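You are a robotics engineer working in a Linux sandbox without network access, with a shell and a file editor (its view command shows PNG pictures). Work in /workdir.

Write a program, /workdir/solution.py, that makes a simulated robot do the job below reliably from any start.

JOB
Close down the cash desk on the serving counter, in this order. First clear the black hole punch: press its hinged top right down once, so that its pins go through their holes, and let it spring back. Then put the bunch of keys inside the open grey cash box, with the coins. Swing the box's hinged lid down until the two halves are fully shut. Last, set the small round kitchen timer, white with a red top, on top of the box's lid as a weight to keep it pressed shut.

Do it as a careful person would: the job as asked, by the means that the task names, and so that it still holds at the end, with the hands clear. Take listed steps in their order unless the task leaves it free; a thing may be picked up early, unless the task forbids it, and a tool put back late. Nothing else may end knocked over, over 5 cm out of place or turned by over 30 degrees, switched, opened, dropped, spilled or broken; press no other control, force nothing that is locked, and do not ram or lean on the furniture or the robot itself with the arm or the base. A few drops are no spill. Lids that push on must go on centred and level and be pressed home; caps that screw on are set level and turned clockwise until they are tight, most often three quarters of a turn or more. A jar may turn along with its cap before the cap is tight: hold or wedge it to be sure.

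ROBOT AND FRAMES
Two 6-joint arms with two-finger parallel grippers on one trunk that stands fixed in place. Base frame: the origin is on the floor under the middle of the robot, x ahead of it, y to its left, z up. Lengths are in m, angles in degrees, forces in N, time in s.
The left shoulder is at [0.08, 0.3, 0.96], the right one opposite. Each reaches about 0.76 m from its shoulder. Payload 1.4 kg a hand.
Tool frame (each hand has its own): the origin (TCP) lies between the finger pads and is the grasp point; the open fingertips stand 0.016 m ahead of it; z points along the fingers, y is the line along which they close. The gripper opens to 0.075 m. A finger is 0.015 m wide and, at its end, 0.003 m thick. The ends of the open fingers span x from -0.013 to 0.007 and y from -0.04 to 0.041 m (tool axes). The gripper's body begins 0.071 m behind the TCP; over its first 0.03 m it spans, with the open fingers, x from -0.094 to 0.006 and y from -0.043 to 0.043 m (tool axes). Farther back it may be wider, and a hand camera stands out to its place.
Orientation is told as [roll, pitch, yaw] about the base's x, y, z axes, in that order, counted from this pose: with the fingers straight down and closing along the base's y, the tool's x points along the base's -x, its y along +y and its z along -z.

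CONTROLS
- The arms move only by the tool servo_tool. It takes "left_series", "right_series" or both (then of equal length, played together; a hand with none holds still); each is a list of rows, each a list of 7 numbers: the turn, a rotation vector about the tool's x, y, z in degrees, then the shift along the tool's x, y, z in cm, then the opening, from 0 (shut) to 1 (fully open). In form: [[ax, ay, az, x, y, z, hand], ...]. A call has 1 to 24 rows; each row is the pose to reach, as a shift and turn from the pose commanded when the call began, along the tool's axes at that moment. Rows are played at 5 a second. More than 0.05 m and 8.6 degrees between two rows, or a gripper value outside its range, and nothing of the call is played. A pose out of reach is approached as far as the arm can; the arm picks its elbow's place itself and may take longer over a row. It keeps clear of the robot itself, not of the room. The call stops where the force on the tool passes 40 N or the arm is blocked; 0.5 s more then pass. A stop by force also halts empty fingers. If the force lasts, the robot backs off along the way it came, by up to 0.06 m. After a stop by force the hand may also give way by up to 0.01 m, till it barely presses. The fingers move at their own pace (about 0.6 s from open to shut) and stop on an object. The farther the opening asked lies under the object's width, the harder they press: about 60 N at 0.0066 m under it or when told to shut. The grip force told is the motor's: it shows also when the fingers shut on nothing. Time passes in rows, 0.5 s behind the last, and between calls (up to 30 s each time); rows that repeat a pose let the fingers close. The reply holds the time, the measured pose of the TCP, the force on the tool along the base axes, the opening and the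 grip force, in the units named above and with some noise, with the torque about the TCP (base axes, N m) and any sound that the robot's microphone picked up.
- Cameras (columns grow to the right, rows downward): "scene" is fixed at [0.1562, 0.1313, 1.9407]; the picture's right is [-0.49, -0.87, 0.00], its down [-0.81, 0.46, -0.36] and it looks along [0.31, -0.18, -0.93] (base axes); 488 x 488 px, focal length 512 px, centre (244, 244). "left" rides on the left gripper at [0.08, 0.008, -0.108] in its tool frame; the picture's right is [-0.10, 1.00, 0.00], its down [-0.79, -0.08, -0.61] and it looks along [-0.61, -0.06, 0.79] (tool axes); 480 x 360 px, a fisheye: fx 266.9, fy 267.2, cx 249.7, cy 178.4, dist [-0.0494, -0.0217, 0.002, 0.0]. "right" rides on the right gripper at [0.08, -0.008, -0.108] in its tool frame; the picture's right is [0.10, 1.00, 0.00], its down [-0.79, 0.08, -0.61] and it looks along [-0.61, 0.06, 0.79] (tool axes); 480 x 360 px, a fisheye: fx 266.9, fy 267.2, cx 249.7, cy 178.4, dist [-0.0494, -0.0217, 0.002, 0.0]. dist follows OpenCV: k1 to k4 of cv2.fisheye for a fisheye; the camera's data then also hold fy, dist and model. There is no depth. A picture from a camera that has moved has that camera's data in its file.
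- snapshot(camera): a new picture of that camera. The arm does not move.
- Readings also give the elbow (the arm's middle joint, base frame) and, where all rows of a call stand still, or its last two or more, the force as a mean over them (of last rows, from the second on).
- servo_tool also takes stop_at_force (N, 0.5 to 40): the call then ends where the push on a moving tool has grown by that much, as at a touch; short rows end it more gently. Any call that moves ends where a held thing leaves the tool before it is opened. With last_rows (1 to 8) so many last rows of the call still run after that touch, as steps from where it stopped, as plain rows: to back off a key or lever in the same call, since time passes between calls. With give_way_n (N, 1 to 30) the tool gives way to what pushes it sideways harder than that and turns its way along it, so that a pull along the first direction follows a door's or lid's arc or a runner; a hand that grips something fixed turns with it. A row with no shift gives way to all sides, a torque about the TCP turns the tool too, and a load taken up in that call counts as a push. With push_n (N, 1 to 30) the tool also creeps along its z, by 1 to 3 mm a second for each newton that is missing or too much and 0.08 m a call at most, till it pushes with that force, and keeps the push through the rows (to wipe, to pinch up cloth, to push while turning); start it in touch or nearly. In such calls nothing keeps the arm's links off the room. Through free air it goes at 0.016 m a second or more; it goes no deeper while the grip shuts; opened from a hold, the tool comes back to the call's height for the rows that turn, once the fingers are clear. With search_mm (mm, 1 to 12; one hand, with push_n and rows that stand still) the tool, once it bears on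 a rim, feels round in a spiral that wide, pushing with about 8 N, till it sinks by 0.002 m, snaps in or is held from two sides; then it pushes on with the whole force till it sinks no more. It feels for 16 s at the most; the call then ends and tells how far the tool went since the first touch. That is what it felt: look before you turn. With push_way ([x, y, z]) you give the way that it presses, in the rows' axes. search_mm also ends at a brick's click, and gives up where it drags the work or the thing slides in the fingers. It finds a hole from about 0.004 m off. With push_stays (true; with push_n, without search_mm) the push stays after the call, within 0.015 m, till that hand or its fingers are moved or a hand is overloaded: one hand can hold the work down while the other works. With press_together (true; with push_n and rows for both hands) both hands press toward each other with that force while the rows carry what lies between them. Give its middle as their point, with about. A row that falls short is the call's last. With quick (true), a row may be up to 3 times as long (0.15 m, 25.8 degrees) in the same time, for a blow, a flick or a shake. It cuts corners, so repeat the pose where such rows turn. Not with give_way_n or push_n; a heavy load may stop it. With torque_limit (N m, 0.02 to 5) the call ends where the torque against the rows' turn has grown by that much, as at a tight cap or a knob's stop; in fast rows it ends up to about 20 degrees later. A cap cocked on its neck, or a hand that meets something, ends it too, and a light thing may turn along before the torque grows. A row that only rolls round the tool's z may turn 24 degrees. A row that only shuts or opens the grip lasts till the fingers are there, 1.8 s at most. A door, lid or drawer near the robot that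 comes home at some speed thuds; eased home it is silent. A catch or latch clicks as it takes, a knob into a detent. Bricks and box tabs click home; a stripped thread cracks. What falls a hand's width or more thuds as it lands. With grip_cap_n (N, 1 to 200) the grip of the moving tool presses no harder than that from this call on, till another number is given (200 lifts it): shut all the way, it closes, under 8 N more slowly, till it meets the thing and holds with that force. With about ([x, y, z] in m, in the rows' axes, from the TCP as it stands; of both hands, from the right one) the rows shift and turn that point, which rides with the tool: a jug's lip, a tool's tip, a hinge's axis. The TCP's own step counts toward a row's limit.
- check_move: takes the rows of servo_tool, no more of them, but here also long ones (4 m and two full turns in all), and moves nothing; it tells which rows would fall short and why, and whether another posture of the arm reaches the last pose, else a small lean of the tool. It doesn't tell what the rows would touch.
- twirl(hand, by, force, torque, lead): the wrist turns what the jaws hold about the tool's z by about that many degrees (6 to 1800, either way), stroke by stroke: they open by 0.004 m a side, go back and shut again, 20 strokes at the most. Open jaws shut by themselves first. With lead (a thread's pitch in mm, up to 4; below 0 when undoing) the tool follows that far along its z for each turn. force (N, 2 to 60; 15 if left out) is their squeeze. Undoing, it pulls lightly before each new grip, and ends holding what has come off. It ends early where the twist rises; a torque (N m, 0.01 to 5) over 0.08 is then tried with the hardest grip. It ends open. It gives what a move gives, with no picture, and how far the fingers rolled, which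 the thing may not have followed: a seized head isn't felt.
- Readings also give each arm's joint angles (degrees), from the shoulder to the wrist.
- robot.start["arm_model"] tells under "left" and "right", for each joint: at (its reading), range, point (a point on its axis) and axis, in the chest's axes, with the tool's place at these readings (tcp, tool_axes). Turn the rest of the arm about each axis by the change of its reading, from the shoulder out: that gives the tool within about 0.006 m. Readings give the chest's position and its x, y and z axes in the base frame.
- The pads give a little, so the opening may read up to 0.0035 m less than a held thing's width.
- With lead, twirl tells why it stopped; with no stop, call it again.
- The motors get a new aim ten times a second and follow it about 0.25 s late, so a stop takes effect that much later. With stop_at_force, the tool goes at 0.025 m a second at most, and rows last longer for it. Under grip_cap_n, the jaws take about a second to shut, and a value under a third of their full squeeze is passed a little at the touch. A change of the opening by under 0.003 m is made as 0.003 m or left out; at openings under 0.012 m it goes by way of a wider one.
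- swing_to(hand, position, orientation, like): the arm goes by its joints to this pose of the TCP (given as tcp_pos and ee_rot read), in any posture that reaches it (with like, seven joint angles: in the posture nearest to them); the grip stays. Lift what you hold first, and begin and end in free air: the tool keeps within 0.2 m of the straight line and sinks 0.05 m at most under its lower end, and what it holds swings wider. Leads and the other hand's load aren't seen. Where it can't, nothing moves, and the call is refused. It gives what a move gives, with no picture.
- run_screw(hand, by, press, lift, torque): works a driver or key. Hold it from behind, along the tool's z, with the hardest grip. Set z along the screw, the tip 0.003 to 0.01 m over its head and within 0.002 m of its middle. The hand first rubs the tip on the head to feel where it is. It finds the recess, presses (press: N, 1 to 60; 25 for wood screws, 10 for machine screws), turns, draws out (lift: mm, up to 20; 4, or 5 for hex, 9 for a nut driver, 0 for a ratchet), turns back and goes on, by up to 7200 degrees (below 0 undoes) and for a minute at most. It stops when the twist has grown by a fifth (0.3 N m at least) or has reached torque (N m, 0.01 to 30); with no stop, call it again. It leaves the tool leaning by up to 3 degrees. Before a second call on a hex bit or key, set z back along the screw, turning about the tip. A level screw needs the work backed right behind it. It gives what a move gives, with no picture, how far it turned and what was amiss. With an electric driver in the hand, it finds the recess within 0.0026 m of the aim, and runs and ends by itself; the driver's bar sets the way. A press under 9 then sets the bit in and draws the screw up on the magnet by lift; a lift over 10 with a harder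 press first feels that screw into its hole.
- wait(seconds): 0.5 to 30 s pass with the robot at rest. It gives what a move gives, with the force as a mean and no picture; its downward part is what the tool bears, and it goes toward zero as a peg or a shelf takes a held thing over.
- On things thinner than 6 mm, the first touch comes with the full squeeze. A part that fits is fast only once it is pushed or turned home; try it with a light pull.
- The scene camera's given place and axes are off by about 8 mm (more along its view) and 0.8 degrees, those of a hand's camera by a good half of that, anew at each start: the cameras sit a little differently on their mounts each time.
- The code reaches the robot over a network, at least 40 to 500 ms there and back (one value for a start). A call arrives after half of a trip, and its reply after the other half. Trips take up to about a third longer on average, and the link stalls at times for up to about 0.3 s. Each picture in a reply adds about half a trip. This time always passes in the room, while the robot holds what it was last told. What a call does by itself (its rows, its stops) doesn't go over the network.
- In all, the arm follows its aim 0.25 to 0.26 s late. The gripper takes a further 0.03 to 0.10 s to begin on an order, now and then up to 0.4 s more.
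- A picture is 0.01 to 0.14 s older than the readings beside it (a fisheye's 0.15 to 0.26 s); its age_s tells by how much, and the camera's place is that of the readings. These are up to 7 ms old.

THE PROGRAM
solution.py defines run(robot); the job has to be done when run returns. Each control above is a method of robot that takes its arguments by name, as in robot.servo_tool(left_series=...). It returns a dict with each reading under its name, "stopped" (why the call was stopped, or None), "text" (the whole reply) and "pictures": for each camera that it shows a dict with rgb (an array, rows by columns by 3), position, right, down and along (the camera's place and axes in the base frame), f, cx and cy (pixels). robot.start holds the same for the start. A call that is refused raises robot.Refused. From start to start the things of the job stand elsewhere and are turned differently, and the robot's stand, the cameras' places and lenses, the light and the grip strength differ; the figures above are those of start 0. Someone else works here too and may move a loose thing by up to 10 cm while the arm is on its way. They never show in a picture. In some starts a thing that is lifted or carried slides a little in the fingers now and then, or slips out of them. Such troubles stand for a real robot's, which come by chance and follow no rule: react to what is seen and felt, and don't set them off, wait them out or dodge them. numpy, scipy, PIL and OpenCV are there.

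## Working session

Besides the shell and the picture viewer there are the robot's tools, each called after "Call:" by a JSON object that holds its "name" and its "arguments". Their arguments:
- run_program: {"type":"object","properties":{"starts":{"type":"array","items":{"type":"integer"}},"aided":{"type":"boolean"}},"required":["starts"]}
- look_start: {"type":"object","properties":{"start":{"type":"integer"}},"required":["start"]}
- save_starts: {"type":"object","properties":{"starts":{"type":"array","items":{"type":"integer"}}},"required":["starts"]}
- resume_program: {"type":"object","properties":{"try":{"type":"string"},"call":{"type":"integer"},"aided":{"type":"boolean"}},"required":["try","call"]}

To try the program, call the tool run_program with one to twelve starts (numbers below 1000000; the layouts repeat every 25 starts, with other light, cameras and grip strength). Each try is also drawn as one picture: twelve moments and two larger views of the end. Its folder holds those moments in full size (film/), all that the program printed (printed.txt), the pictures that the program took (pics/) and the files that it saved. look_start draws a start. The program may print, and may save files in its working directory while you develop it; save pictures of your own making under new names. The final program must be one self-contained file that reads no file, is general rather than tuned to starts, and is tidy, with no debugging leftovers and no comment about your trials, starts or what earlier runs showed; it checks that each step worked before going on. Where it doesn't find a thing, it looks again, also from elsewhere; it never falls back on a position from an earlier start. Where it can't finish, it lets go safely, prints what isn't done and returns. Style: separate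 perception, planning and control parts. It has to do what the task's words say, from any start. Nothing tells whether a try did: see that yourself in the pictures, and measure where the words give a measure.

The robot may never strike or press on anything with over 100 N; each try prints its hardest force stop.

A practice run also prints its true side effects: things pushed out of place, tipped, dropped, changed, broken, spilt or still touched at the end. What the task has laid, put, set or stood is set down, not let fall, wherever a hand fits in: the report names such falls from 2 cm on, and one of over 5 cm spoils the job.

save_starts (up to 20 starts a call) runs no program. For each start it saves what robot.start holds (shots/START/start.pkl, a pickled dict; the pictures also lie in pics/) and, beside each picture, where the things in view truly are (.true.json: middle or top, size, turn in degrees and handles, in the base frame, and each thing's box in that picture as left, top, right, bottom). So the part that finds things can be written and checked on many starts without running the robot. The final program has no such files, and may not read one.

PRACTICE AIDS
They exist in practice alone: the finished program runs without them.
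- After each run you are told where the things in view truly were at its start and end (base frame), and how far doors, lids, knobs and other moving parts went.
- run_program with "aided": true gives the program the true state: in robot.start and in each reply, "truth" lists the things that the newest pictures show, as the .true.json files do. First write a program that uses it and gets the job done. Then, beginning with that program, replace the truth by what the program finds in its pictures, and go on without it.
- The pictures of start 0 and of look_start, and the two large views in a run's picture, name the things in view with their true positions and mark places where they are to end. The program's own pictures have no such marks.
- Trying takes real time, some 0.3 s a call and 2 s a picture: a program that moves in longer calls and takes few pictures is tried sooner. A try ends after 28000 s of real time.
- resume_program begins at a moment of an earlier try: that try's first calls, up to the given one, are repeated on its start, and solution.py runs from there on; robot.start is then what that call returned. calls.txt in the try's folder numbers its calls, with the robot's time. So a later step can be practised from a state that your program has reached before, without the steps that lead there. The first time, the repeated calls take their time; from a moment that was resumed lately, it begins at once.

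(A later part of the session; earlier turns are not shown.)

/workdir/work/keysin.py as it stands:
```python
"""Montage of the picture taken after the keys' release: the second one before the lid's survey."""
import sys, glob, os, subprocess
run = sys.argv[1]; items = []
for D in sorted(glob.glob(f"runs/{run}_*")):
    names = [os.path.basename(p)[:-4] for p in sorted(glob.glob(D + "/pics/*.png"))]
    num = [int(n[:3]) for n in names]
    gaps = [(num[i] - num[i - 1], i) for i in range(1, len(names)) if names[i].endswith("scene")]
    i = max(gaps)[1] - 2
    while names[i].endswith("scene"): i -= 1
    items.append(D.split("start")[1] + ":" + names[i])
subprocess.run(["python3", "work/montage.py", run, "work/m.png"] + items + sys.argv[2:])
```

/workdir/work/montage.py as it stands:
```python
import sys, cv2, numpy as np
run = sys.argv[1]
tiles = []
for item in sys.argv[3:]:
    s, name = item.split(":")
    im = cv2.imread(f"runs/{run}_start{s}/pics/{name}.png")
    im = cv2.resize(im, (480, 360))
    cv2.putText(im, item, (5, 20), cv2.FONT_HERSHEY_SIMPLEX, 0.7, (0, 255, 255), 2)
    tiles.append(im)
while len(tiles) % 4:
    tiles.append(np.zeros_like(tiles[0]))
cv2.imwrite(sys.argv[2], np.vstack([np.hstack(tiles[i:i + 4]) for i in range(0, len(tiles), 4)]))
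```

Call:
{"name": "run_program", "arguments": {"starts": [550,551,552,553,554,555,556,557,558,559,560,561]}}

```text
start 550: the program ran to its end; ended at 400 s after 182 calls; force stops 0; side effects: none; picture: runs/047_start550/film.png
truly, at the start (base frame, m): hole punch lever middle [0.51, 0.26, 0.938], turned to -0.0 degrees (shut 0.0, open 16.0); bunch of keys middle [0.481, -0.286, 0.883], turned 82.0 degrees; cash box top [0.507, -0.05, 0.884], turned -93.0 degrees; cash box lid middle [0.637, -0.056, 1.014], turned to 105.0 degrees (shut 0.0, open 105.0); kitchen timer middle [0.489, 0.132, 0.897], turned -92.0 degrees; hole punch middle [0.52, 0.26, 0.899], turned -90.0 degrees; coin middle [0.484, -0.126, 0.885], turned -109.0 degrees; dial middle [0.489, 0.132, 0.928], turned to 0.0 degrees (shut 0.0, open 355.0); coin middle [0.483, -0.076, 0.885], turned -69.0 degrees; coin middle [0.534, -0.124, 0.885], turned 91.0 degrees; coin middle [0.533, -0.074, 0.885], turned 131.0 degrees; cash box middle [0.507, -0.05, 0.906], turned -93.0 degrees; coin middle [0.481, -0.026, 0.885], turned -29.0 degrees; coin middle [0.48, 0.024, 0.885], turned 11.0 degrees; card reader cancel key middle [0.64, -0.411, 0.905], slid to -0.0 (shut 0.0, open 0.002); coin middle [0.531, -0.024, 0.885], turned 171.0 degrees
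truly, at the end (base frame, m): hole punch lever middle [0.51, 0.26, 0.938], turned to -0.0 degrees (shut 0.0, open 16.0); cash box lid middle [0.505, -0.05, 0.956], turned to -0.0 degrees (shut 0.0, open 105.0); kitchen timer middle [0.461, -0.048, 0.98], turned -103.0 degrees; hole punch middle [0.52, 0.26, 0.899], turned -90.0 degrees; card reader enter key middle [0.635, -0.443, 0.905], slid to -0.0 (shut 0.0, open 0.002); card reader cancel key middle [0.64, -0.411, 0.905], slid to -0.0 (shut 0.0, open 0.002); dial middle [0.461, -0.048, 1.01], turned to 1.0 degrees (shut 0.0, open 355.0); card reader five key middle [0.669, -0.433, 0.911], slid to -0.0 (shut 0.0, open 0.002)
truly, parts that move: hole punch lever turns from 0 (shut) to 16 (open) degrees: -0 at the start, -0 to 16 on the way, -0 at the end; cash box lid turns from 0 (shut) to 105 (open) degrees: 105 at the start, -0 to 105 on the way, -0 at the end; dial turns from 0 (shut) to 355 (open) degrees: 0 at the start, 0 to 2.1 on the way, 1 at the end; card reader cancel key slides from 0 (shut) to 2 (open) mm: -0 at the start, -0 to -0 on the way, -0 at the end; card reader enter key slides from 0 (shut) to 2 (open) mm: -0 at the start, -0 to -0 on the way, -0 at the end; pager three key slides from 0 (shut) to 4 (open) mm: -0 at the start, -0 to -0 on the way, -0 at the end; coffee machine switch turns from -7 (shut) to 7 (open) degrees: -7 at the start, -7 to -7 on the way, -7 at the end; card reader five key slides from 0 (shut) to 2 (open) mm: -0 at the start, -0 to -0 on the way, -0 at the end
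swing_lid: the right hand met something on its way
weight_lid: the hand does not see the timer as expected
weight_lid: the timer has slid in the fingers
The cash desk is closed down.

start 551: the program ran to its end; ended at 575 s after 231 calls; force stops 0; side effects: none; picture: runs/047_start551/film.png
truly, at the start (base frame, m): hole punch lever middle [0.46, 0.21, 0.938], turned to -0.0 degrees (shut 0.0, open 16.0); bunch of keys middle [0.503, -0.371, 0.883], turned -58.0 degrees; cash box top [0.463, -0.128, 0.884], turned -125.0 degrees; cash box lid middle [0.569, -0.203, 1.014], turned to 105.0 degrees (shut 0.0, open 105.0); kitchen timer middle [0.399, 0.09, 0.897], turned 55.0 degrees; coin middle [0.403, -0.179, 0.885], turned -141.0 degrees; coin middle [0.446, -0.205, 0.885], turned 59.0 degrees; hole punch middle [0.47, 0.21, 0.899], turned -90.0 degrees; coin middle [0.429, -0.136, 0.885], turned -101.0 degrees; coin middle [0.471, -0.162, 0.885], turned 99.0 degrees; cash box middle [0.463, -0.128, 0.906], turned -125.0 degrees; dial middle [0.399, 0.09, 0.928], turned to 0.0 degrees (shut 0.0, open 355.0); coin middle [0.455, -0.094, 0.885], turned -61.0 degrees; coin middle [0.497, -0.12, 0.885], turned 139.0 degrees; coin middle [0.48, -0.051, 0.885], turned -21.0 degrees; coin middle [0.523, -0.077, 0.885], turned 179.0 degrees
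truly, at the end (base frame, m): hole punch lever middle [0.46, 0.21, 0.938], turned to -0.0 degrees (shut 0.0, open 16.0); cash box top [0.463, -0.128, 0.884], turned -125.0 degrees; cash box lid middle [0.461, -0.127, 0.956], turned to -0.0 degrees (shut 0.0, open 105.0); kitchen timer middle [0.421, -0.101, 0.98], turned -19.0 degrees; dial middle [0.421, -0.101, 1.01], turned to 0.0 degrees (shut 0.0, open 355.0); coin middle [0.446, -0.205, 0.885], turned 59.0 degrees; coin middle [0.403, -0.179, 0.885], turned -141.0 degrees; coin middle [0.471, -0.162, 0.885], turned 99.0 degrees; cash box middle [0.463, -0.128, 0.906], turned -125.0 degrees; coin middle [0.5, -0.117, 0.885], turned 138.0 degrees; card reader cancel key middle [0.59, -0.461, 0.905], slid to -0.0 (shut 0.0, open 0.002); coin middle [0.523, -0.077, 0.885], turned 179.0 degrees; card reader enter key middle [0.585, -0.493, 0.905], slid to -0.0 (shut 0.0, open 0.002); coffee machine switch middle [0.675, -0.208, 0.898], turned to -7.0 degrees (shut -7.0, open 7.0); card reader five key middle [0.619, -0.483, 0.911], slid to -0.0 (shut 0.0, open 0.002); desk bell middle [0.52, 0.57, 0.911], turned 90.0 degrees
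truly, parts that move: hole punch lever turns from 0 (shut) to 16 (open) degrees: -0 at the start, -0 to 16 on the way, -0 at the end; cash box lid turns from 0 (shut) to 105 (open) degrees: 105 at the start, -0 to 105 on the way, -0 at the end; dial turns from 0 (shut) to 355 (open) degrees: 0 at the start, 0 to 0 on the way, 0 at the end; card reader cancel key slides from 0 (shut) to 2 (open) mm: -0 at the start, -0 to -0 on the way, -0 at the end; card reader enter key slides from 0 (shut) to 2 (open) mm: -0 at the start, -0 to -0 on the way, -0 at the end; card reader five key slides from 0 (shut) to 2 (open) mm: -0 at the start, -0 to -0 on the way, -0 at the end; pager one key slides from 0 (shut) to 4 (open) mm: -0 at the start, -0 to -0 on the way, -0 at the end; pager four key slides from 0 (shut) to 4 (open) mm: -0 at the start, -0 to -0 on the way, -0 at the end
stow_keys: the keys have moved
stow_keys: the right arm was stopped: stopped in row 2 (right hand): the held thing left the tool; the commanded pose is now the measured one
The cash desk is closed down.

start 552: the program ran to its end; ended at 360 s after 174 calls; force stops 0; side effects: none; picture: runs/047_start552/film.png
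truly, at the start (base frame, m): hole punch lever middle [0.56, 0.26, 0.938], turned to -0.0 degrees (shut 0.0, open 16.0); bunch of keys middle [0.496, -0.31, 0.883], turned -96.0 degrees; cash box top [0.544, -0.105, 0.884], turned 101.0 degrees; cash box lid middle [0.416, -0.13, 1.014], turned to 105.0 degrees (shut 0.0, open 105.0); kitchen timer middle [0.568, 0.128, 0.897], turned -108.0 degrees; hole punch middle [0.57, 0.26, 0.899], turned -90.0 degrees; dial middle [0.568, 0.128, 0.928], turned to 0.0 degrees (shut 0.0, open 355.0); coin middle [0.54, -0.184, 0.885], turned 45.0 degrees; coin middle [0.526, -0.136, 0.885], turned 5.0 degrees; coin middle [0.513, -0.087, 0.885], turned -35.0 degrees; cash box middle [0.544, -0.105, 0.906], turned 101.0 degrees; coin middle [0.588, -0.171, 0.885], turned -155.0 degrees; coin middle [0.575, -0.123, 0.885], turned 165.0 degrees; coin middle [0.5, -0.039, 0.885], turned -75.0 degrees; guest pager middle [0.72, 0.35, 0.89], turned -90.0 degrees; guest pager middle [0.72, 0.21, 0.89], turned -90.0 degrees
truly, at the end (base frame, m): hole punch lever middle [0.56, 0.26, 0.938], turned to -0.0 degrees (shut 0.0, open 16.0); cash box lid middle [0.546, -0.105, 0.956], turned to -0.0 degrees (shut 0.0, open 105.0); kitchen timer middle [0.502, -0.105, 0.98], turned -123.0 degrees; hole punch middle [0.57, 0.26, 0.899], turned -90.0 degrees; dial middle [0.502, -0.105, 1.01], turned to 0.0 degrees (shut 0.0, open 355.0)
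truly, parts that move: hole punch lever turns from 0 (shut) to 16 (open) degrees: -0 at the start, -0 to 16 on the way, -0 at the end; cash box lid turns from 0 (shut) to 105 (open) degrees: 105 at the start, -0 to 105 on the way, -0 at the end; dial turns from 0 (shut) to 355 (open) degrees: 0 at the start, 0 to 0 on the way, 0 at the end; card reader cancel key slides from 0 (shut) to 2 (open) mm: -0 at the start, -0 to -0 on the way, -0 at the end; card reader enter key slides from 0 (shut) to 2 (open) mm: -0 at the start, -0 to -0 on the way, -0 at the end; card reader five key slides from 0 (shut) to 2 (open) mm: -0 at the start, -0 to -0 on the way, -0 at the end; pager one key slides from 0 (shut) to 4 (open) mm: -0 at the start, -0 to -0 on the way, -0 at the end; pager four key slides from 0 (shut) to 4 (open) mm: -0 at the start, -0 to -0 on the way, -0 at the end
stow_keys: the keys have moved
The cash desk is closed down.

start 553: the program ran to its end; ended at 347 s after 158 calls; force stops 0; side effects: none; picture: runs/047_start553/film.png
truly, at the start (base frame, m): hole punch lever middle [0.51, 0.16, 0.938], turned to -0.0 degrees (shut 0.0, open 16.0); bunch of keys middle [0.532, -0.506, 0.883], turned -152.0 degrees; cash box top [0.522, -0.209, 0.884], turned -176.0 degrees; cash box lid middle [0.532, -0.339, 1.014], turned to 105.0 degrees (shut 0.0, open 105.0); kitchen timer middle [0.559, 0.036, 0.897], turned 26.0 degrees; coin middle [0.451, -0.244, 0.885], turned 8.0 degrees; coin middle [0.444, -0.195, 0.885], turned 168.0 degrees; coin middle [0.501, -0.237, 0.885], turned 48.0 degrees; coin middle [0.494, -0.188, 0.885], turned -152.0 degrees; cash box middle [0.522, -0.209, 0.906], turned -176.0 degrees; coin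 middle [0.55, -0.23, 0.885], turned 88.0 degrees; coin middle [0.543, -0.181, 0.885], turned -112.0 degrees; hole punch middle [0.52, 0.16, 0.899], turned -90.0 degrees; coin middle [0.6, -0.223, 0.885], turned 128.0 degrees; coin middle [0.593, -0.174, 0.885], turned -72.0 degrees; desk bell middle [0.57, 0.52, 0.911], turned 90.0 degrees
truly, at the end (base frame, m): hole punch lever middle [0.51, 0.16, 0.938], turned to -0.0 degrees (shut 0.0, open 16.0); cash box lid middle [0.522, -0.207, 0.956], turned to -0.0 degrees (shut 0.0, open 105.0); kitchen timer middle [0.522, -0.168, 0.98], turned 60.0 degrees; coin middle [0.451, -0.244, 0.885], turned 8.0 degrees; coin middle [0.501, -0.237, 0.885], turned 48.0 degrees; desk bell middle [0.57, 0.52, 0.911], turned 90.0 degrees; cash box middle [0.522, -0.209, 0.906], turned -176.0 degrees; dial middle [0.522, -0.168, 1.01], turned to 0.0 degrees (shut 0.0, open 355.0); coin middle [0.55, -0.23, 0.885], turned 88.0 degrees; hole punch middle [0.52, 0.16, 0.899], turned -90.0 degrees; card reader cancel key middle [0.64, -0.511, 0.905], slid to -0.0 (shut 0.0, open 0.002); coin middle [0.6, -0.223, 0.885], turned 128.0 degrees; card reader enter key middle [0.635, -0.543, 0.905], slid to -0.0 (shut 0.0, open 0.002)
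truly, parts that move: hole punch lever turns from 0 (shut) to 16 (open) degrees: -0 at the start, -0 to 16 on the way, -0 at the end; cash box lid turns from 0 (shut) to 105 (open) degrees: 105 at the start, -0 to 105 on the way, -0 at the end; dial turns from 0 (shut) to 355 (open) degrees: 0 at the start, 0 to 0 on the way, 0 at the end; card reader cancel key slides from 0 (shut) to 2 (open) mm: -0 at the start, -0 to -0 on the way, -0 at the end; card reader enter key slides from 0 (shut) to 2 (open) mm: -0 at the start, -0 to -0 on the way, -0 at the end; coffee machine switch turns from -7 (shut) to 7 (open) degrees: -7 at the start, -7 to -7 on the way, -7 at the end; pager one key slides from 0 (shut) to 4 (open) mm: -0 at the start, -0 to -0 on the way, -0 at the end; pager seven key slides from 0 (shut) to 4 (open) mm: -0 at the start, -0 to -0 on the way, -0 at the end
The cash desk is closed down.

start 554: the program ran to its end; ended at 322 s after 154 calls; force stops 0; side effects: none; picture: runs/047_start554/film.png
truly, at the start (base frame, m): hole punch lever middle [0.51, 0.21, 0.938], turned to -0.0 degrees (shut 0.0, open 16.0); bunch of keys middle [0.466, -0.415, 0.883], turned -90.0 degrees; cash box top [0.551, -0.155, 0.884], turned -96.0 degrees; cash box lid middle [0.68, -0.169, 1.014], turned to 105.0 degrees (shut 0.0, open 105.0); kitchen timer middle [0.509, 0.06, 0.897], turned -54.0 degrees; coin middle [0.523, -0.229, 0.885], turned -112.0 degrees; hole punch middle [0.52, 0.21, 0.899], turned -90.0 degrees; coin middle [0.525, -0.179, 0.885], turned -72.0 degrees; coin middle [0.573, -0.231, 0.885], turned 88.0 degrees; coin middle [0.527, -0.129, 0.885], turned -32.0 degrees; cash box middle [0.551, -0.155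, 0.906], turned -96.0 degrees; coin middle [0.575, -0.181, 0.885], turned 128.0 degrees; coin middle [0.529, -0.079, 0.885], turned 8.0 degrees; dial middle [0.509, 0.06, 0.928], turned to 0.0 degrees (shut 0.0, open 355.0); coin middle [0.577, -0.131, 0.885], turned 168.0 degrees; coin middle [0.579, -0.081, 0.885], turned -152.0 degrees
truly, at the end (base frame, m): hole punch lever middle [0.51, 0.21, 0.938], turned to -0.0 degrees (shut 0.0, open 16.0); bunch of keys middle [0.544, -0.149, 0.888], turned -25.0 degrees; cash box top [0.551, -0.155, 0.884], turned -96.0 degrees; cash box lid middle [0.549, -0.155, 0.956], turned to -0.0 degrees (shut 0.0, open 105.0); kitchen timer middle [0.51, -0.15, 0.98], turned -75.0 degrees; hole punch middle [0.52, 0.21, 0.899], turned -90.0 degrees; coin middle [0.523, -0.229, 0.885], turned -112.0 degrees; desk bell middle [0.57, 0.57, 0.911], turned 90.0 degrees; dial middle [0.51, -0.15, 1.01], turned to 0.0 degrees (shut 0.0, open 355.0); coin middle [0.526, -0.179, 0.885], turned -72.0 degrees; coin middle [0.573, -0.231, 0.885], turned 88.0 degrees; card reader enter key middle [0.635, -0.493, 0.905], slid to -0.0 (shut 0.0, open 0.002); card reader cancel key middle [0.64, -0.461, 0.905], slid to -0.0 (shut 0.0, open 0.002); cash box middle [0.551, -0.155, 0.906], turned -96.0 degrees; coin middle [0.527, -0.129, 0.885], turned -32.0 degrees; coin middle [0.575, -0.181, 0.885], turned 128.0 degrees
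truly, parts that move: hole punch lever turns from 0 (shut) to 16 (open) degrees: -0 at the start, -0 to 16 on the way, -0 at the end; cash box lid turns from 0 (shut) to 105 (open) degrees: 105 at the start, -0 to 105 on the way, -0 at the end; dial turns from 0 (shut) to 355 (open) degrees: 0 at the start, 0 to 0 on the way, 0 at the end; card reader cancel key slides from 0 (shut) to 2 (open) mm: -0 at the start, -0 to -0 on the way, -0 at the end; card reader enter key slides from 0 (shut) to 2 (open) mm: -0 at the start, -0 to -0 on the way, -0 at the end; pager one key slides from 0 (shut) to 4 (open) mm: -0 at the start, -0 to -0 on the way, -0 at the end; pager four key slides from 0 (shut) to 4 (open) mm: -0 at the start, -0 to -0 on the way, -0 at the end; pager seven key slides from 0 (shut) to 4 (open) mm: -0 at the start, -0 to -0 on the way, -0 at the end
The cash desk is closed down.

start 555: the program ran to its end; ended at 357 s after 157 calls; force stops 0; side effects: none; picture: runs/047_start555/film.png
truly, at the start (base frame, m): hole punch lever middle [0.51, 0.21, 0.938], turned to -0.0 degrees (shut 0.0, open 16.0); bunch of keys middle [0.468, -0.442, 0.883], turned -13.0 degrees; cash box top [0.509, -0.09, 0.884], turned 7.0 degrees; cash box lid middle [0.493, 0.039, 1.014], turned to 105.0 degrees (shut 0.0, open 105.0); kitchen timer middle [0.491, 0.08, 0.897], turned 83.0 degrees; coin middle [0.44, -0.129, 0.885], turned 111.0 degrees; hole punch middle [0.52, 0.21, 0.899], turned -90.0 degrees; coin middle [0.431, -0.08, 0.885], turned -49.0 degrees; coin middle [0.489, -0.119, 0.885], turned 71.0 degrees; coin middle [0.48, -0.07, 0.885], turned -89.0 degrees; dial middle [0.491, 0.08, 0.928], turned to 0.0 degrees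 (shut 0.0, open 355.0); cash box middle [0.509, -0.09, 0.906], turned 7.0 degrees; coin middle [0.538, -0.11, 0.885], turned 31.0 degrees; coin middle [0.529, -0.061, 0.885], turned -129.0 degrees; coin middle [0.587, -0.1, 0.885], turned -9.0 degrees; guest pager middle [0.67, 0.3, 0.89], turned -90.0 degrees
truly, at the end (base frame, m): hole punch lever middle [0.51, 0.21, 0.938], turned to -0.0 degrees (shut 0.0, open 16.0); cash box lid middle [0.509, -0.092, 0.956], turned to -0.0 degrees (shut 0.0, open 105.0); kitchen timer middle [0.514, -0.138, 0.98], turned 142.0 degrees; hole punch middle [0.52, 0.21, 0.899], turned -90.0 degrees; desk bell middle [0.57, 0.57, 0.911], turned 90.0 degrees; dial middle [0.514, -0.138, 1.01], turned to 0.0 degrees (shut 0.0, open 355.0); card reader enter key middle [0.635, -0.493, 0.905], slid to -0.0 (shut 0.0, open 0.002); card reader cancel key middle [0.64, -0.461, 0.905], slid to -0.0 (shut 0.0, open 0.002); cash box middle [0.509, -0.09, 0.906], turned 7.0 degrees
truly, parts that move: hole punch lever turns from 0 (shut) to 16 (open) degrees: -0 at the start, -0 to 16 on the way, -0 at the end; cash box lid turns from 0 (shut) to 105 (open) degrees: 105 at the start, -0 to 105 on the way, -0 at the end; dial turns from 0 (shut) to 355 (open) degrees: 0 at the start, 0 to 0 on the way, 0 at the end; card reader cancel key slides from 0 (shut) to 2 (open) mm: -0 at the start, -0 to -0 on the way, -0 at the end; card reader enter key slides from 0 (shut) to 2 (open) mm: -0 at the start, -0 to -0 on the way, -0 at the end; coffee machine switch turns from -7 (shut) to 7 (open) degrees: -7 at the start, -7 to -7 on the way, -7 at the end; card reader five key slides from 0 (shut) to 2 (open) mm: -0 at the start, -0 to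 -0 on the way, -0 at the end; spoons drawer slides from 0 (shut) to 416 (open) mm: 0 at the start, 0 to 0 on the way, 0 at the end
stow_keys: the keys have moved
The cash desk is closed down.

start 556: the program ran to its end; ended at 299 s after 152 calls; force stops 0; side effects: none; picture: runs/047_start556/film.png
truly, at the start (base frame, m): hole punch lever middle [0.56, 0.21, 0.938], turned to -0.0 degrees (shut 0.0, open 16.0); bunch of keys middle [0.539, -0.292, 0.883], turned 42.0 degrees; cash box top [0.575, -0.098, 0.884], turned 4.0 degrees; cash box lid middle [0.565, 0.032, 1.014], turned to 105.0 degrees (shut 0.0, open 105.0); kitchen timer middle [0.627, 0.06, 0.897], turned -167.0 degrees; coin middle [0.505, -0.134, 0.885], turned 109.0 degrees; hole punch middle [0.57, 0.21, 0.899], turned -90.0 degrees; coin middle [0.554, -0.126, 0.885], turned 68.0 degrees; coin middle [0.497, -0.084, 0.885], turned -52.0 degrees; coin middle [0.547, -0.077, 0.885], turned -92.0 degrees; cash box middle [0.575, -0.098, 0.906], turned 4.0 degrees; coin middle [0.603, -0.119, 0.885], turned 28.0 degrees; coin middle [0.596, -0.07, 0.885], turned -132.0 degrees; coin middle [0.653, -0.112, 0.885], turned -12.0 degrees; guest pager middle [0.72, 0.3, 0.89], turned -90.0 degrees; dial middle [0.627, 0.06, 0.928], turned to 0.0 degrees (shut 0.0, open 355.0)
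truly, at the end (base frame, m): hole punch lever middle [0.56, 0.21, 0.938], turned to -0.0 degrees (shut 0.0, open 16.0); cash box lid middle [0.575, -0.1, 0.956], turned to -0.0 degrees (shut 0.0, open 105.0); kitchen timer middle [0.542, -0.057, 0.98], turned 156.0 degrees; hole punch middle [0.57, 0.21, 0.899], turned -90.0 degrees
truly, parts that move: hole punch lever turns from 0 (shut) to 16 (open) degrees: -0 at the start, -0 to 16 on the way, -0 at the end; cash box lid turns from 0 (shut) to 105 (open) degrees: 105 at the start, -0 to 105 on the way, -0 at the end; dial turns from 0 (shut) to 355 (open) degrees: 0 at the start, 0 to 0 on the way, 0 at the end; card reader cancel key slides from 0 (shut) to 2 (open) mm: -0 at the start, -0 to -0 on the way, -0 at the end; card reader enter key slides from 0 (shut) to 2 (open) mm: -0 at the start, -0 to -0 on the way, -0 at the end; coffee machine switch turns from -7 (shut) to 7 (open) degrees: -7 at the start, -7 to -7 on the way, -7 at the end; butter lid turns from 0 (shut) to 95 (open) degrees: -0 at the start, -0 to -0 on the way, -0 at the end; card reader five key slides from 0 (shut) to 2 (open) mm: -0 at the start, -0 to -0 on the way, -0 at the end
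The cash desk is closed down.

start 557: the program ran to its end; ended at 417 s after 168 calls; force stops 0; side effects: none; picture: runs/047_start557/film.png
truly, at the start (base frame, m): hole punch lever middle [0.56, 0.21, 0.938], turned to -0.0 degrees (shut 0.0, open 16.0); bunch of keys middle [0.561, -0.396, 0.883], turned -167.0 degrees; cash box top [0.588, -0.104, 0.884], turned 20.0 degrees; cash box lid middle [0.544, 0.018, 1.014], turned to 105.0 degrees (shut 0.0, open 105.0); kitchen timer middle [0.62, 0.086, 0.897], turned 88.0 degrees; coin middle [0.529, -0.157, 0.885], turned 124.0 degrees; hole punch middle [0.57, 0.21, 0.899], turned -90.0 degrees; coin middle [0.509, -0.111, 0.885], turned -36.0 degrees; coin middle [0.575, -0.137, 0.885], turned 84.0 degrees; coin middle [0.555, -0.091, 0.885], turned -76.0 degrees; cash box middle [0.588, -0.104, 0.906], turned 20.0 degrees; coin middle [0.621, -0.117, 0.885], turned 44.0 degrees; coin middle [0.601, -0.071, 0.885], turned -116.0 degrees; dial middle [0.62, 0.086, 0.928], turned to 0.0 degrees (shut 0.0, open 355.0); guest pager middle [0.72, 0.3, 0.89], turned -90.0 degrees; card reader cancel key middle [0.69, -0.461, 0.905], slid to -0.0 (shut 0.0, open 0.002)
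truly, at the end (base frame, m): hole punch lever middle [0.56, 0.21, 0.938], turned to -0.0 degrees (shut 0.0, open 16.0); cash box lid middle [0.589, -0.106, 0.956], turned to -0.0 degrees (shut 0.0, open 105.0); kitchen timer middle [0.593, -0.146, 0.98], turned 29.0 degrees; hole punch middle [0.57, 0.21, 0.899], turned -90.0 degrees; desk bell middle [0.62, 0.57, 0.911], turned 90.0 degrees
truly, parts that move: hole punch lever turns from 0 (shut) to 16 (open) degrees: -0 at the start, -0 to 16 on the way, -0 at the end; cash box lid turns from 0 (shut) to 105 (open) degrees: 105 at the start, -0 to 105 on the way, -0 at the end; dial turns from 0 (shut) to 355 (open) degrees: 0 at the start, 0 to 0.1 on the way, 0.1 at the end; card reader cancel key slides from 0 (shut) to 2 (open) mm: -0 at the start, -0 to -0 on the way, -0 at the end; card reader enter key slides from 0 (shut) to 2 (open) mm: -0 at the start, -0 to -0 on the way, -0 at the end; coffee machine switch turns from -7 (shut) to 7 (open) degrees: -7 at the start, -7 to -7 on the way, -7 at the end; card reader five key slides from 0 (shut) to 2 (open) mm: -0 at the start, -0 to -0 on the way, -0 at the end; butter lid turns from 0 (shut) to 95 (open) degrees: -0 at the start, -0 to -0 on the way, -0 at the end
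weight_lid: the hand does not see the timer as expected
The cash desk is closed down.

start 558: the program ran to its end; ended at 328 s after 155 calls; force stops 0; side effects: none; picture: runs/047_start558/film.png
truly, at the start (base frame, m): hole punch lever middle [0.51, 0.26, 0.938], turned to -0.0 degrees (shut 0.0, open 16.0); bunch of keys middle [0.458, -0.307, 0.883], turned -145.0 degrees; cash box top [0.531, -0.095, 0.884], turned 174.0 degrees; cash box lid middle [0.517, -0.224, 1.014], turned to 105.0 degrees (shut 0.0, open 105.0); kitchen timer middle [0.532, 0.126, 0.897], turned 90.0 degrees; hole punch middle [0.52, 0.26, 0.899], turned -90.0 degrees; coin middle [0.455, -0.117, 0.885], turned -2.0 degrees; coin middle [0.505, -0.119, 0.885], turned 38.0 degrees; coin middle [0.457, -0.067, 0.885], turned 158.0 degrees; dial middle [0.532, 0.126, 0.928], turned to 0.0 degrees (shut 0.0, open 355.0); cash box middle [0.531, -0.095, 0.906], turned 174.0 degrees; coin middle [0.507, -0.069, 0.885], turned -162.0 degrees; coin middle [0.555, -0.121, 0.885], turned 78.0 degrees; coin middle [0.557, -0.071, 0.885], turned -122.0 degrees; coin middle [0.605, -0.123, 0.885], turned 118.0 degrees; card reader cancel key middle [0.64, -0.411, 0.905], slid to -0.0 (shut 0.0, open 0.002)
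truly, at the end (base frame, m): hole punch lever middle [0.51, 0.26, 0.938], turned to -0.0 degrees (shut 0.0, open 16.0); bunch of keys middle [0.532, -0.084, 0.888], turned 127.0 degrees; cash box top [0.531, -0.095, 0.884], turned 174.0 degrees; cash box lid middle [0.531, -0.093, 0.956], turned to -0.0 degrees (shut 0.0, open 105.0); kitchen timer middle [0.535, -0.056, 0.98], turned 134.0 degrees; hole punch middle [0.52, 0.26, 0.899], turned -90.0 degrees; coin middle [0.455, -0.117, 0.885], turned -2.0 degrees; desk bell middle [0.57, 0.62, 0.911], turned 90.0 degrees; card reader enter key middle [0.635, -0.443, 0.905], slid to -0.0 (shut 0.0, open 0.002); card reader cancel key middle [0.64, -0.411, 0.905], slid to -0.0 (shut 0.0, open 0.002); coin middle [0.505, -0.119, 0.885], turned 38.0 degrees
truly, parts that move: hole punch lever turns from 0 (shut) to 16 (open) degrees: -0 at the start, -0 to 16 on the way, -0 at the end; cash box lid turns from 0 (shut) to 105 (open) degrees: 105 at the start, -0 to 105 on the way, -0 at the end; dial turns from 0 (shut) to 355 (open) degrees: 0 at the start, 0 to 0.1 on the way, 0.1 at the end; card reader cancel key slides from 0 (shut) to 2 (open) mm: -0 at the start, -0 to -0 on the way, -0 at the end; card reader enter key slides from 0 (shut) to 2 (open) mm: -0 at the start, -0 to -0 on the way, -0 at the end; card reader five key slides from 0 (shut) to 2 (open) mm: -0 at the start, -0 to -0 on the way, -0 at the end; butter lid turns from 0 (shut) to 95 (open) degrees: -0 at the start, -0 to -0 on the way, -0 at the end; pager one key slides from 0 (shut) to 4 (open) mm: -0 at the start, -0 to -0 on the way, -0 at the end
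The cash desk is closed down.

start 559: the program ran to its end; ended at 326 s after 156 calls; force stops 0; side effects: none; picture: runs/047_start559/film.png
truly, at the start (base frame, m): hole punch lever middle [0.56, 0.26, 0.938], turned to -0.0 degrees (shut 0.0, open 16.0); bunch of keys middle [0.539, -0.358, 0.883], turned 136.0 degrees; cash box top [0.579, -0.064, 0.884], turned 62.0 degrees; cash box lid middle [0.465, -0.002, 1.014], turned to 105.0 degrees (shut 0.0, open 105.0); kitchen timer middle [0.574, 0.136, 0.897], turned -11.0 degrees; hole punch middle [0.57, 0.26, 0.899], turned -90.0 degrees; coin middle [0.525, -0.122, 0.885], turned 6.0 degrees; coin middle [0.571, -0.143, 0.885], turned 166.0 degrees; dial middle [0.574, 0.136, 0.928], turned to 0.0 degrees (shut 0.0, open 355.0); coin middle [0.546, -0.076, 0.885], turned -34.0 degrees; coin middle [0.591, -0.097, 0.885], turned 126.0 degrees; cash box middle [0.579, -0.064, 0.906], turned 62.0 degrees; card reader cancel key middle [0.69, -0.411, 0.905], slid to -0.0 (shut 0.0, open 0.002); coin middle [0.567, -0.031, 0.885], turned -75.0 degrees; guest pager middle [0.72, 0.35, 0.89], turned -90.0 degrees; coin middle [0.612, -0.052, 0.885], turned 86.0 degrees
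truly, at the end (base frame, m): hole punch lever middle [0.56, 0.26, 0.938], turned to -0.0 degrees (shut 0.0, open 16.0); cash box lid middle [0.582, -0.065, 0.956], turned to -0.0 degrees (shut 0.0, open 105.0); kitchen timer middle [0.543, -0.044, 0.98], turned -55.0 degrees; hole punch middle [0.57, 0.26, 0.899], turned -90.0 degrees
truly, parts that move: hole punch lever turns from 0 (shut) to 16 (open) degrees: -0 at the start, -0 to 16 on the way, -0 at the end; cash box lid turns from 0 (shut) to 105 (open) degrees: 105 at the start, -0 to 105 on the way, -0 at the end; dial turns from 0 (shut) to 355 (open) degrees: 0 at the start, 0 to 0.1 on the way, 0.1 at the end; card reader cancel key slides from 0 (shut) to 2 (open) mm: -0 at the start, -0 to -0 on the way, -0 at the end; card reader five key slides from 0 (shut) to 2 (open) mm: -0 at the start, -0 to -0 on the way, -0 at the end; card reader enter key slides from 0 (shut) to 2 (open) mm: -0 at the start, -0 to -0 on the way, -0 at the end; coffee machine switch turns from -7 (shut) to 7 (open) degrees: -7 at the start, -7 to -7 on the way, -7 at the end; butter lid turns from 0 (shut) to 95 (open) degrees: -0 at the start, -0 to -0 on the way, -0 at the end
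The cash desk is closed down.

start 560: the program ran to its end; ended at 341 s after 153 calls; force stops 0; side effects: none; picture: runs/047_start560/film.png
truly, at the start (base frame, m): hole punch lever middle [0.46, 0.21, 0.938], turned to -0.0 degrees (shut 0.0, open 16.0); bunch of keys middle [0.515, -0.384, 0.883], turned 9.0 degrees; cash box top [0.46, -0.083, 0.884], turned -169.0 degrees; cash box lid middle [0.485, -0.211, 1.014], turned to 105.0 degrees (shut 0.0, open 105.0); kitchen timer middle [0.437, 0.082, 0.897], turned -141.0 degrees; hole punch middle [0.47, 0.21, 0.899], turned -90.0 degrees; coin middle [0.394, -0.127, 0.885], turned 15.0 degrees; coin middle [0.442, -0.114, 0.885], turned 55.0 degrees; coin middle [0.381, -0.079, 0.885], turned 175.0 degrees; dial middle [0.437, 0.082, 0.928], turned to 0.0 degrees (shut 0.0, open 355.0); coin middle [0.429, -0.065, 0.885], turned -145.0 degrees; cash box middle [0.46, -0.083, 0.906], turned -169.0 degrees; coin middle [0.491, -0.101, 0.885], turned 95.0 degrees; coin middle [0.478, -0.052, 0.885], turned -105.0 degrees; guest pager middle [0.62, 0.3, 0.89], turned -90.0 degrees; coin middle [0.539, -0.087, 0.885], turned 135.0 degrees
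truly, at the end (base frame, m): hole punch lever middle [0.46, 0.21, 0.938], turned to -0.0 degrees (shut 0.0, open 16.0); cash box lid middle [0.46, -0.081, 0.956], turned to -0.0 degrees (shut 0.0, open 105.0); kitchen timer middle [0.452, -0.037, 0.98], turned 150.0 degrees; hole punch middle [0.47, 0.21, 0.899], turned -90.0 degrees; card reader enter key middle [0.585, -0.493, 0.905], slid to -0.0 (shut 0.0, open 0.002); card reader cancel key middle [0.59, -0.461, 0.905], slid to -0.0 (shut 0.0, open 0.002); card reader five key middle [0.619, -0.483, 0.911], slid to -0.0 (shut 0.0, open 0.002); guest pager middle [0.62, 0.3, 0.89], turned -90.0 degrees; cash box middle [0.46, -0.083, 0.906], turned -169.0 degrees; dial middle [0.452, -0.037, 1.01], turned to 0.0 degrees (shut 0.0, open 355.0)
truly, parts that move: hole punch lever turns from 0 (shut) to 16 (open) degrees: -0 at the start, -0 to 16 on the way, -0 at the end; cash box lid turns from 0 (shut) to 105 (open) degrees: 105 at the start, -0 to 105 on the way, -0 at the end; dial turns from 0 (shut) to 355 (open) degrees: 0 at the start, 0 to 0 on the way, 0 at the end; card reader cancel key slides from 0 (shut) to 2 (open) mm: -0 at the start, -0 to -0 on the way, -0 at the end; card reader enter key slides from 0 (shut) to 2 (open) mm: -0 at the start, -0 to -0 on the way, -0 at the end; card reader five key slides from 0 (shut) to 2 (open) mm: -0 at the start, -0 to -0 on the way, -0 at the end; butter lid turns from 0 (shut) to 95 (open) degrees: -0 at the start, -0 to -0 on the way, -0 at the end; coffee machine switch turns from -7 (shut) to 7 (open) degrees: -7 at the start, -7 to -7 on the way, -7 at the end
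The cash desk is closed down.

start 561: the program ran to its end; ended at 337 s after 170 calls; force stops 0; side effects: none; picture: runs/047_start561/film.png
truly, at the start (base frame, m): hole punch lever middle [0.56, 0.26, 0.938], turned to -0.0 degrees (shut 0.0, open 16.0); bunch of keys middle [0.583, -0.342, 0.883], turned 108.0 degrees; cash box top [0.571, -0.087, 0.884], turned 61.0 degrees; cash box lid middle [0.457, -0.025, 1.014], turned to 105.0 degrees (shut 0.0, open 105.0); kitchen timer middle [0.541, 0.139, 0.897], turned 137.0 degrees; hole punch middle [0.57, 0.26, 0.899], turned -90.0 degrees; coin middle [0.517, -0.145, 0.885], turned 5.0 degrees; coin middle [0.563, -0.166, 0.885], turned 165.0 degrees; dial middle [0.541, 0.139, 0.928], turned to 0.0 degrees (shut 0.0, open 355.0); coin middle [0.538, -0.099, 0.885], turned -35.0 degrees; coin middle [0.583, -0.12, 0.885], turned 125.0 degrees; cash box middle [0.571, -0.087, 0.906], turned 61.0 degrees; coin middle [0.559, -0.054, 0.885], turned -75.0 degrees; coin middle [0.604, -0.075, 0.885], turned 85.0 degrees; card reader cancel key middle [0.69, -0.411, 0.905], slid to -0.0 (shut 0.0, open 0.002); guest pager middle [0.72, 0.35, 0.89], turned -90.0 degrees
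truly, at the end (base frame, m): hole punch lever middle [0.56, 0.26, 0.938], turned to -0.0 degrees (shut 0.0, open 16.0); cash box lid middle [0.573, -0.088, 0.956], turned to -0.0 degrees (shut 0.0, open 105.0); kitchen timer middle [0.535, -0.07, 0.98], turned 115.0 degrees; hole punch middle [0.57, 0.26, 0.899], turned -90.0 degrees
truly, parts that move: hole punch lever turns from 0 (shut) to 16 (open) degrees: -0 at the start, -0 to 16 on the way, -0 at the end; cash box lid turns from 0 (shut) to 105 (open) degrees: 105 at the start, -0 to 105 on the way, -0 at the end; dial turns from 0 (shut) to 355 (open) degrees: 0 at the start, 0 to 0.1 on the way, 0 at the end; card reader cancel key slides from 0 (shut) to 2 (open) mm: -0 at the start, -0 to -0 on the way, -0 at the end; coffee machine switch turns from -7 (shut) to 7 (open) degrees: -7 at the start, -7 to -7 on the way, -7 at the end; card reader enter key slides from 0 (shut) to 2 (open) mm: -0 at the start, -0 to -0 on the way, -0 at the end; butter lid turns from 0 (shut) to 95 (open) degrees: -0 at the start, -0 to -0 on the way, -0 at the end; pager one key slides from 0 (shut) to 4 (open) mm: -0 at the start, -0 to -0 on the way, -0 at the end
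stow_keys: the keys have moved
The cash desk is closed down.
```

```bash
cd /workdir && md5sum solution.py && python3 work/keysin.py 047 && python3 -c "
import cv2; im=cv2.imread('work/m.png'); cv2.imwrite('work/m.png', cv2.resize(im,None,fx=0.8,fy=0.8))"; ls runs/047_start550/pics | grep png | tr '\n' ' '
```

```text
4df1cae2438df9e73f184c32391432a2  solution.py
000_left.png 000_right.png 000_scene.png 004_scene.png 009_left.png 013_left.png 016_left.png 024_right.png 027_right.png 031_right.png 038_left.png 057_left.png 064_right.png 067_right.png 086_right.png 102_right.png 106_right.png 125_scene.png 130_left.png 135_scene.png 140_left.png 144_left.png 148_left.png 154_left.png 169_scene.png 174_left.png 178_left.png 185_left.png 191_left.png 195_left.png 196_left.png 211_left.png 216_scene.png 
```

View /workdir/work/m.png

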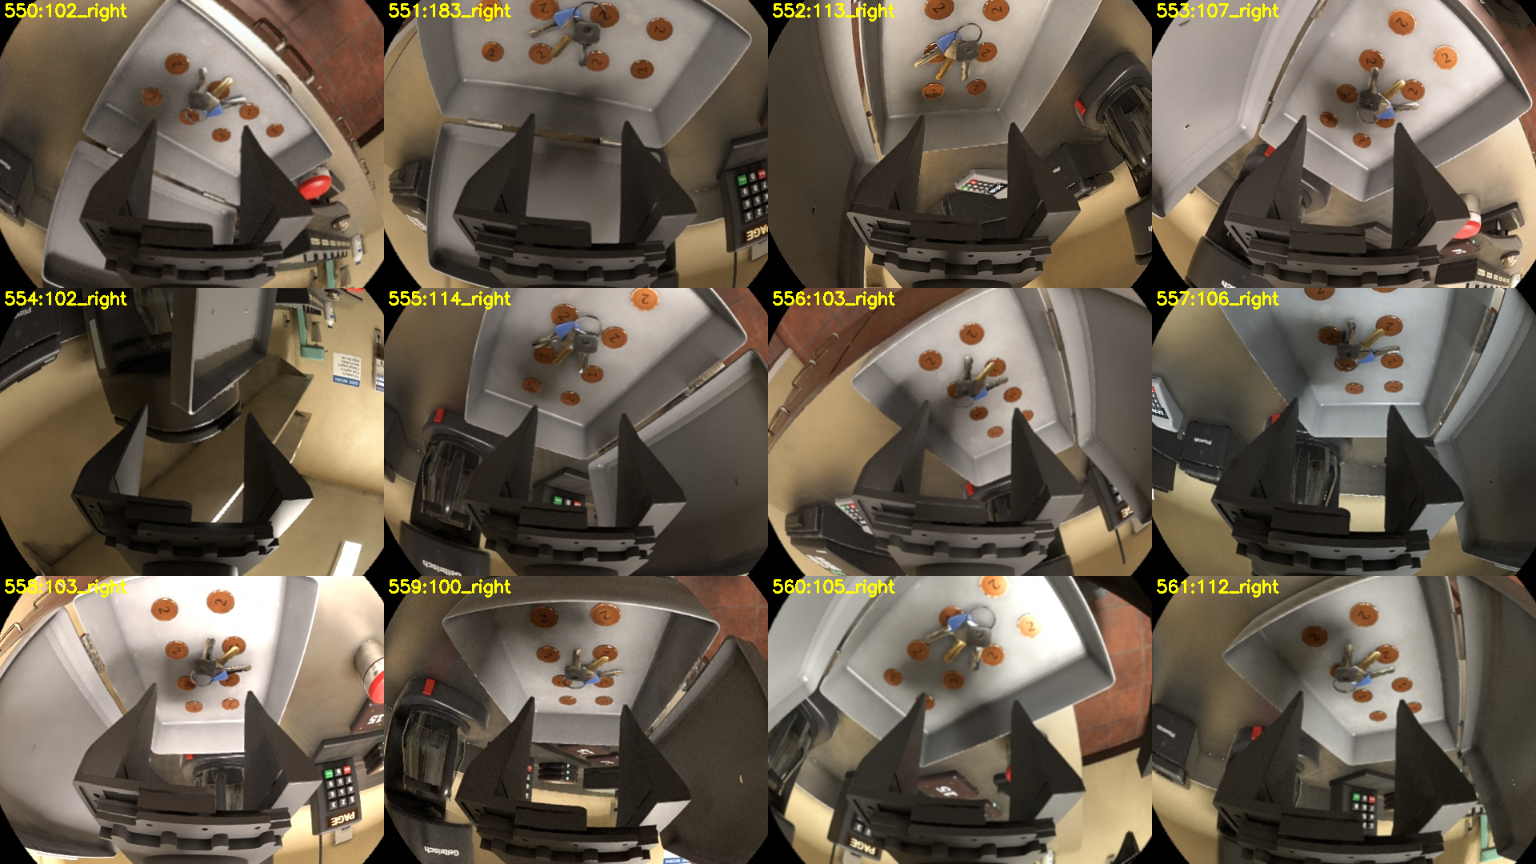

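```bash
cd /workdir && python3 work/montage.py 047 work/m.png 550:106_right 550:125_scene 550:130_left 550:135_scene 550:154_left 550:169_scene 550:211_left 550:216_scene && python3 -c "
import cv2; im=cv2.imread('work/m.png'); cv2.imwrite('work/m.png', cv2.resize(im,None,fx=0.8,fy=0.8))"; sed -n 84,116p runs/047_start550/calls.txt | tr '\n' ';'; echo; grep -l "swing_lid:" runs/0[2-4]*/printed.txt | xargs grep -H "swing_lid:"
```

```text
84 202.2 s servo_tool;85 203.7 s servo_tool;86 205.0 s servo_tool;87 206.6 s servo_tool;88 207.9 s servo_tool;89 209.0 s servo_tool;90 210.3 s servo_tool;91 211.8 s servo_tool;92 213.1 s servo_tool;93 214.4 s servo_tool;94 215.4 s servo_tool;95 216.5 s servo_tool;96 217.7 s servo_tool;97 219.4 s servo_tool;98 224.9 s servo_tool;99 226.8 s servo_tool;100 227.0 s snapshot;101 241.3 s servo_tool;102 242.9 s servo_tool;103 245.1 s servo_tool;104 245.3 s snapshot;105 248.1 s servo_tool;106 253.7 s servo_tool;107 255.4 s servo_tool;108 255.7 s snapshot;109 268.8 s servo_tool;110 270.7 s servo_tool;111 273.4 s servo_tool;112 273.7 s snapshot;113 275.7 s servo_tool;114 276.9 s servo_tool;115 277.8 s servo_tool;116 278.0 s snapshot;
runs/030_start241/printed.txt:swing_lid: the left hand met something on its way
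runs/047_start550/printed.txt:swing_lid: the right hand met something on its way
```

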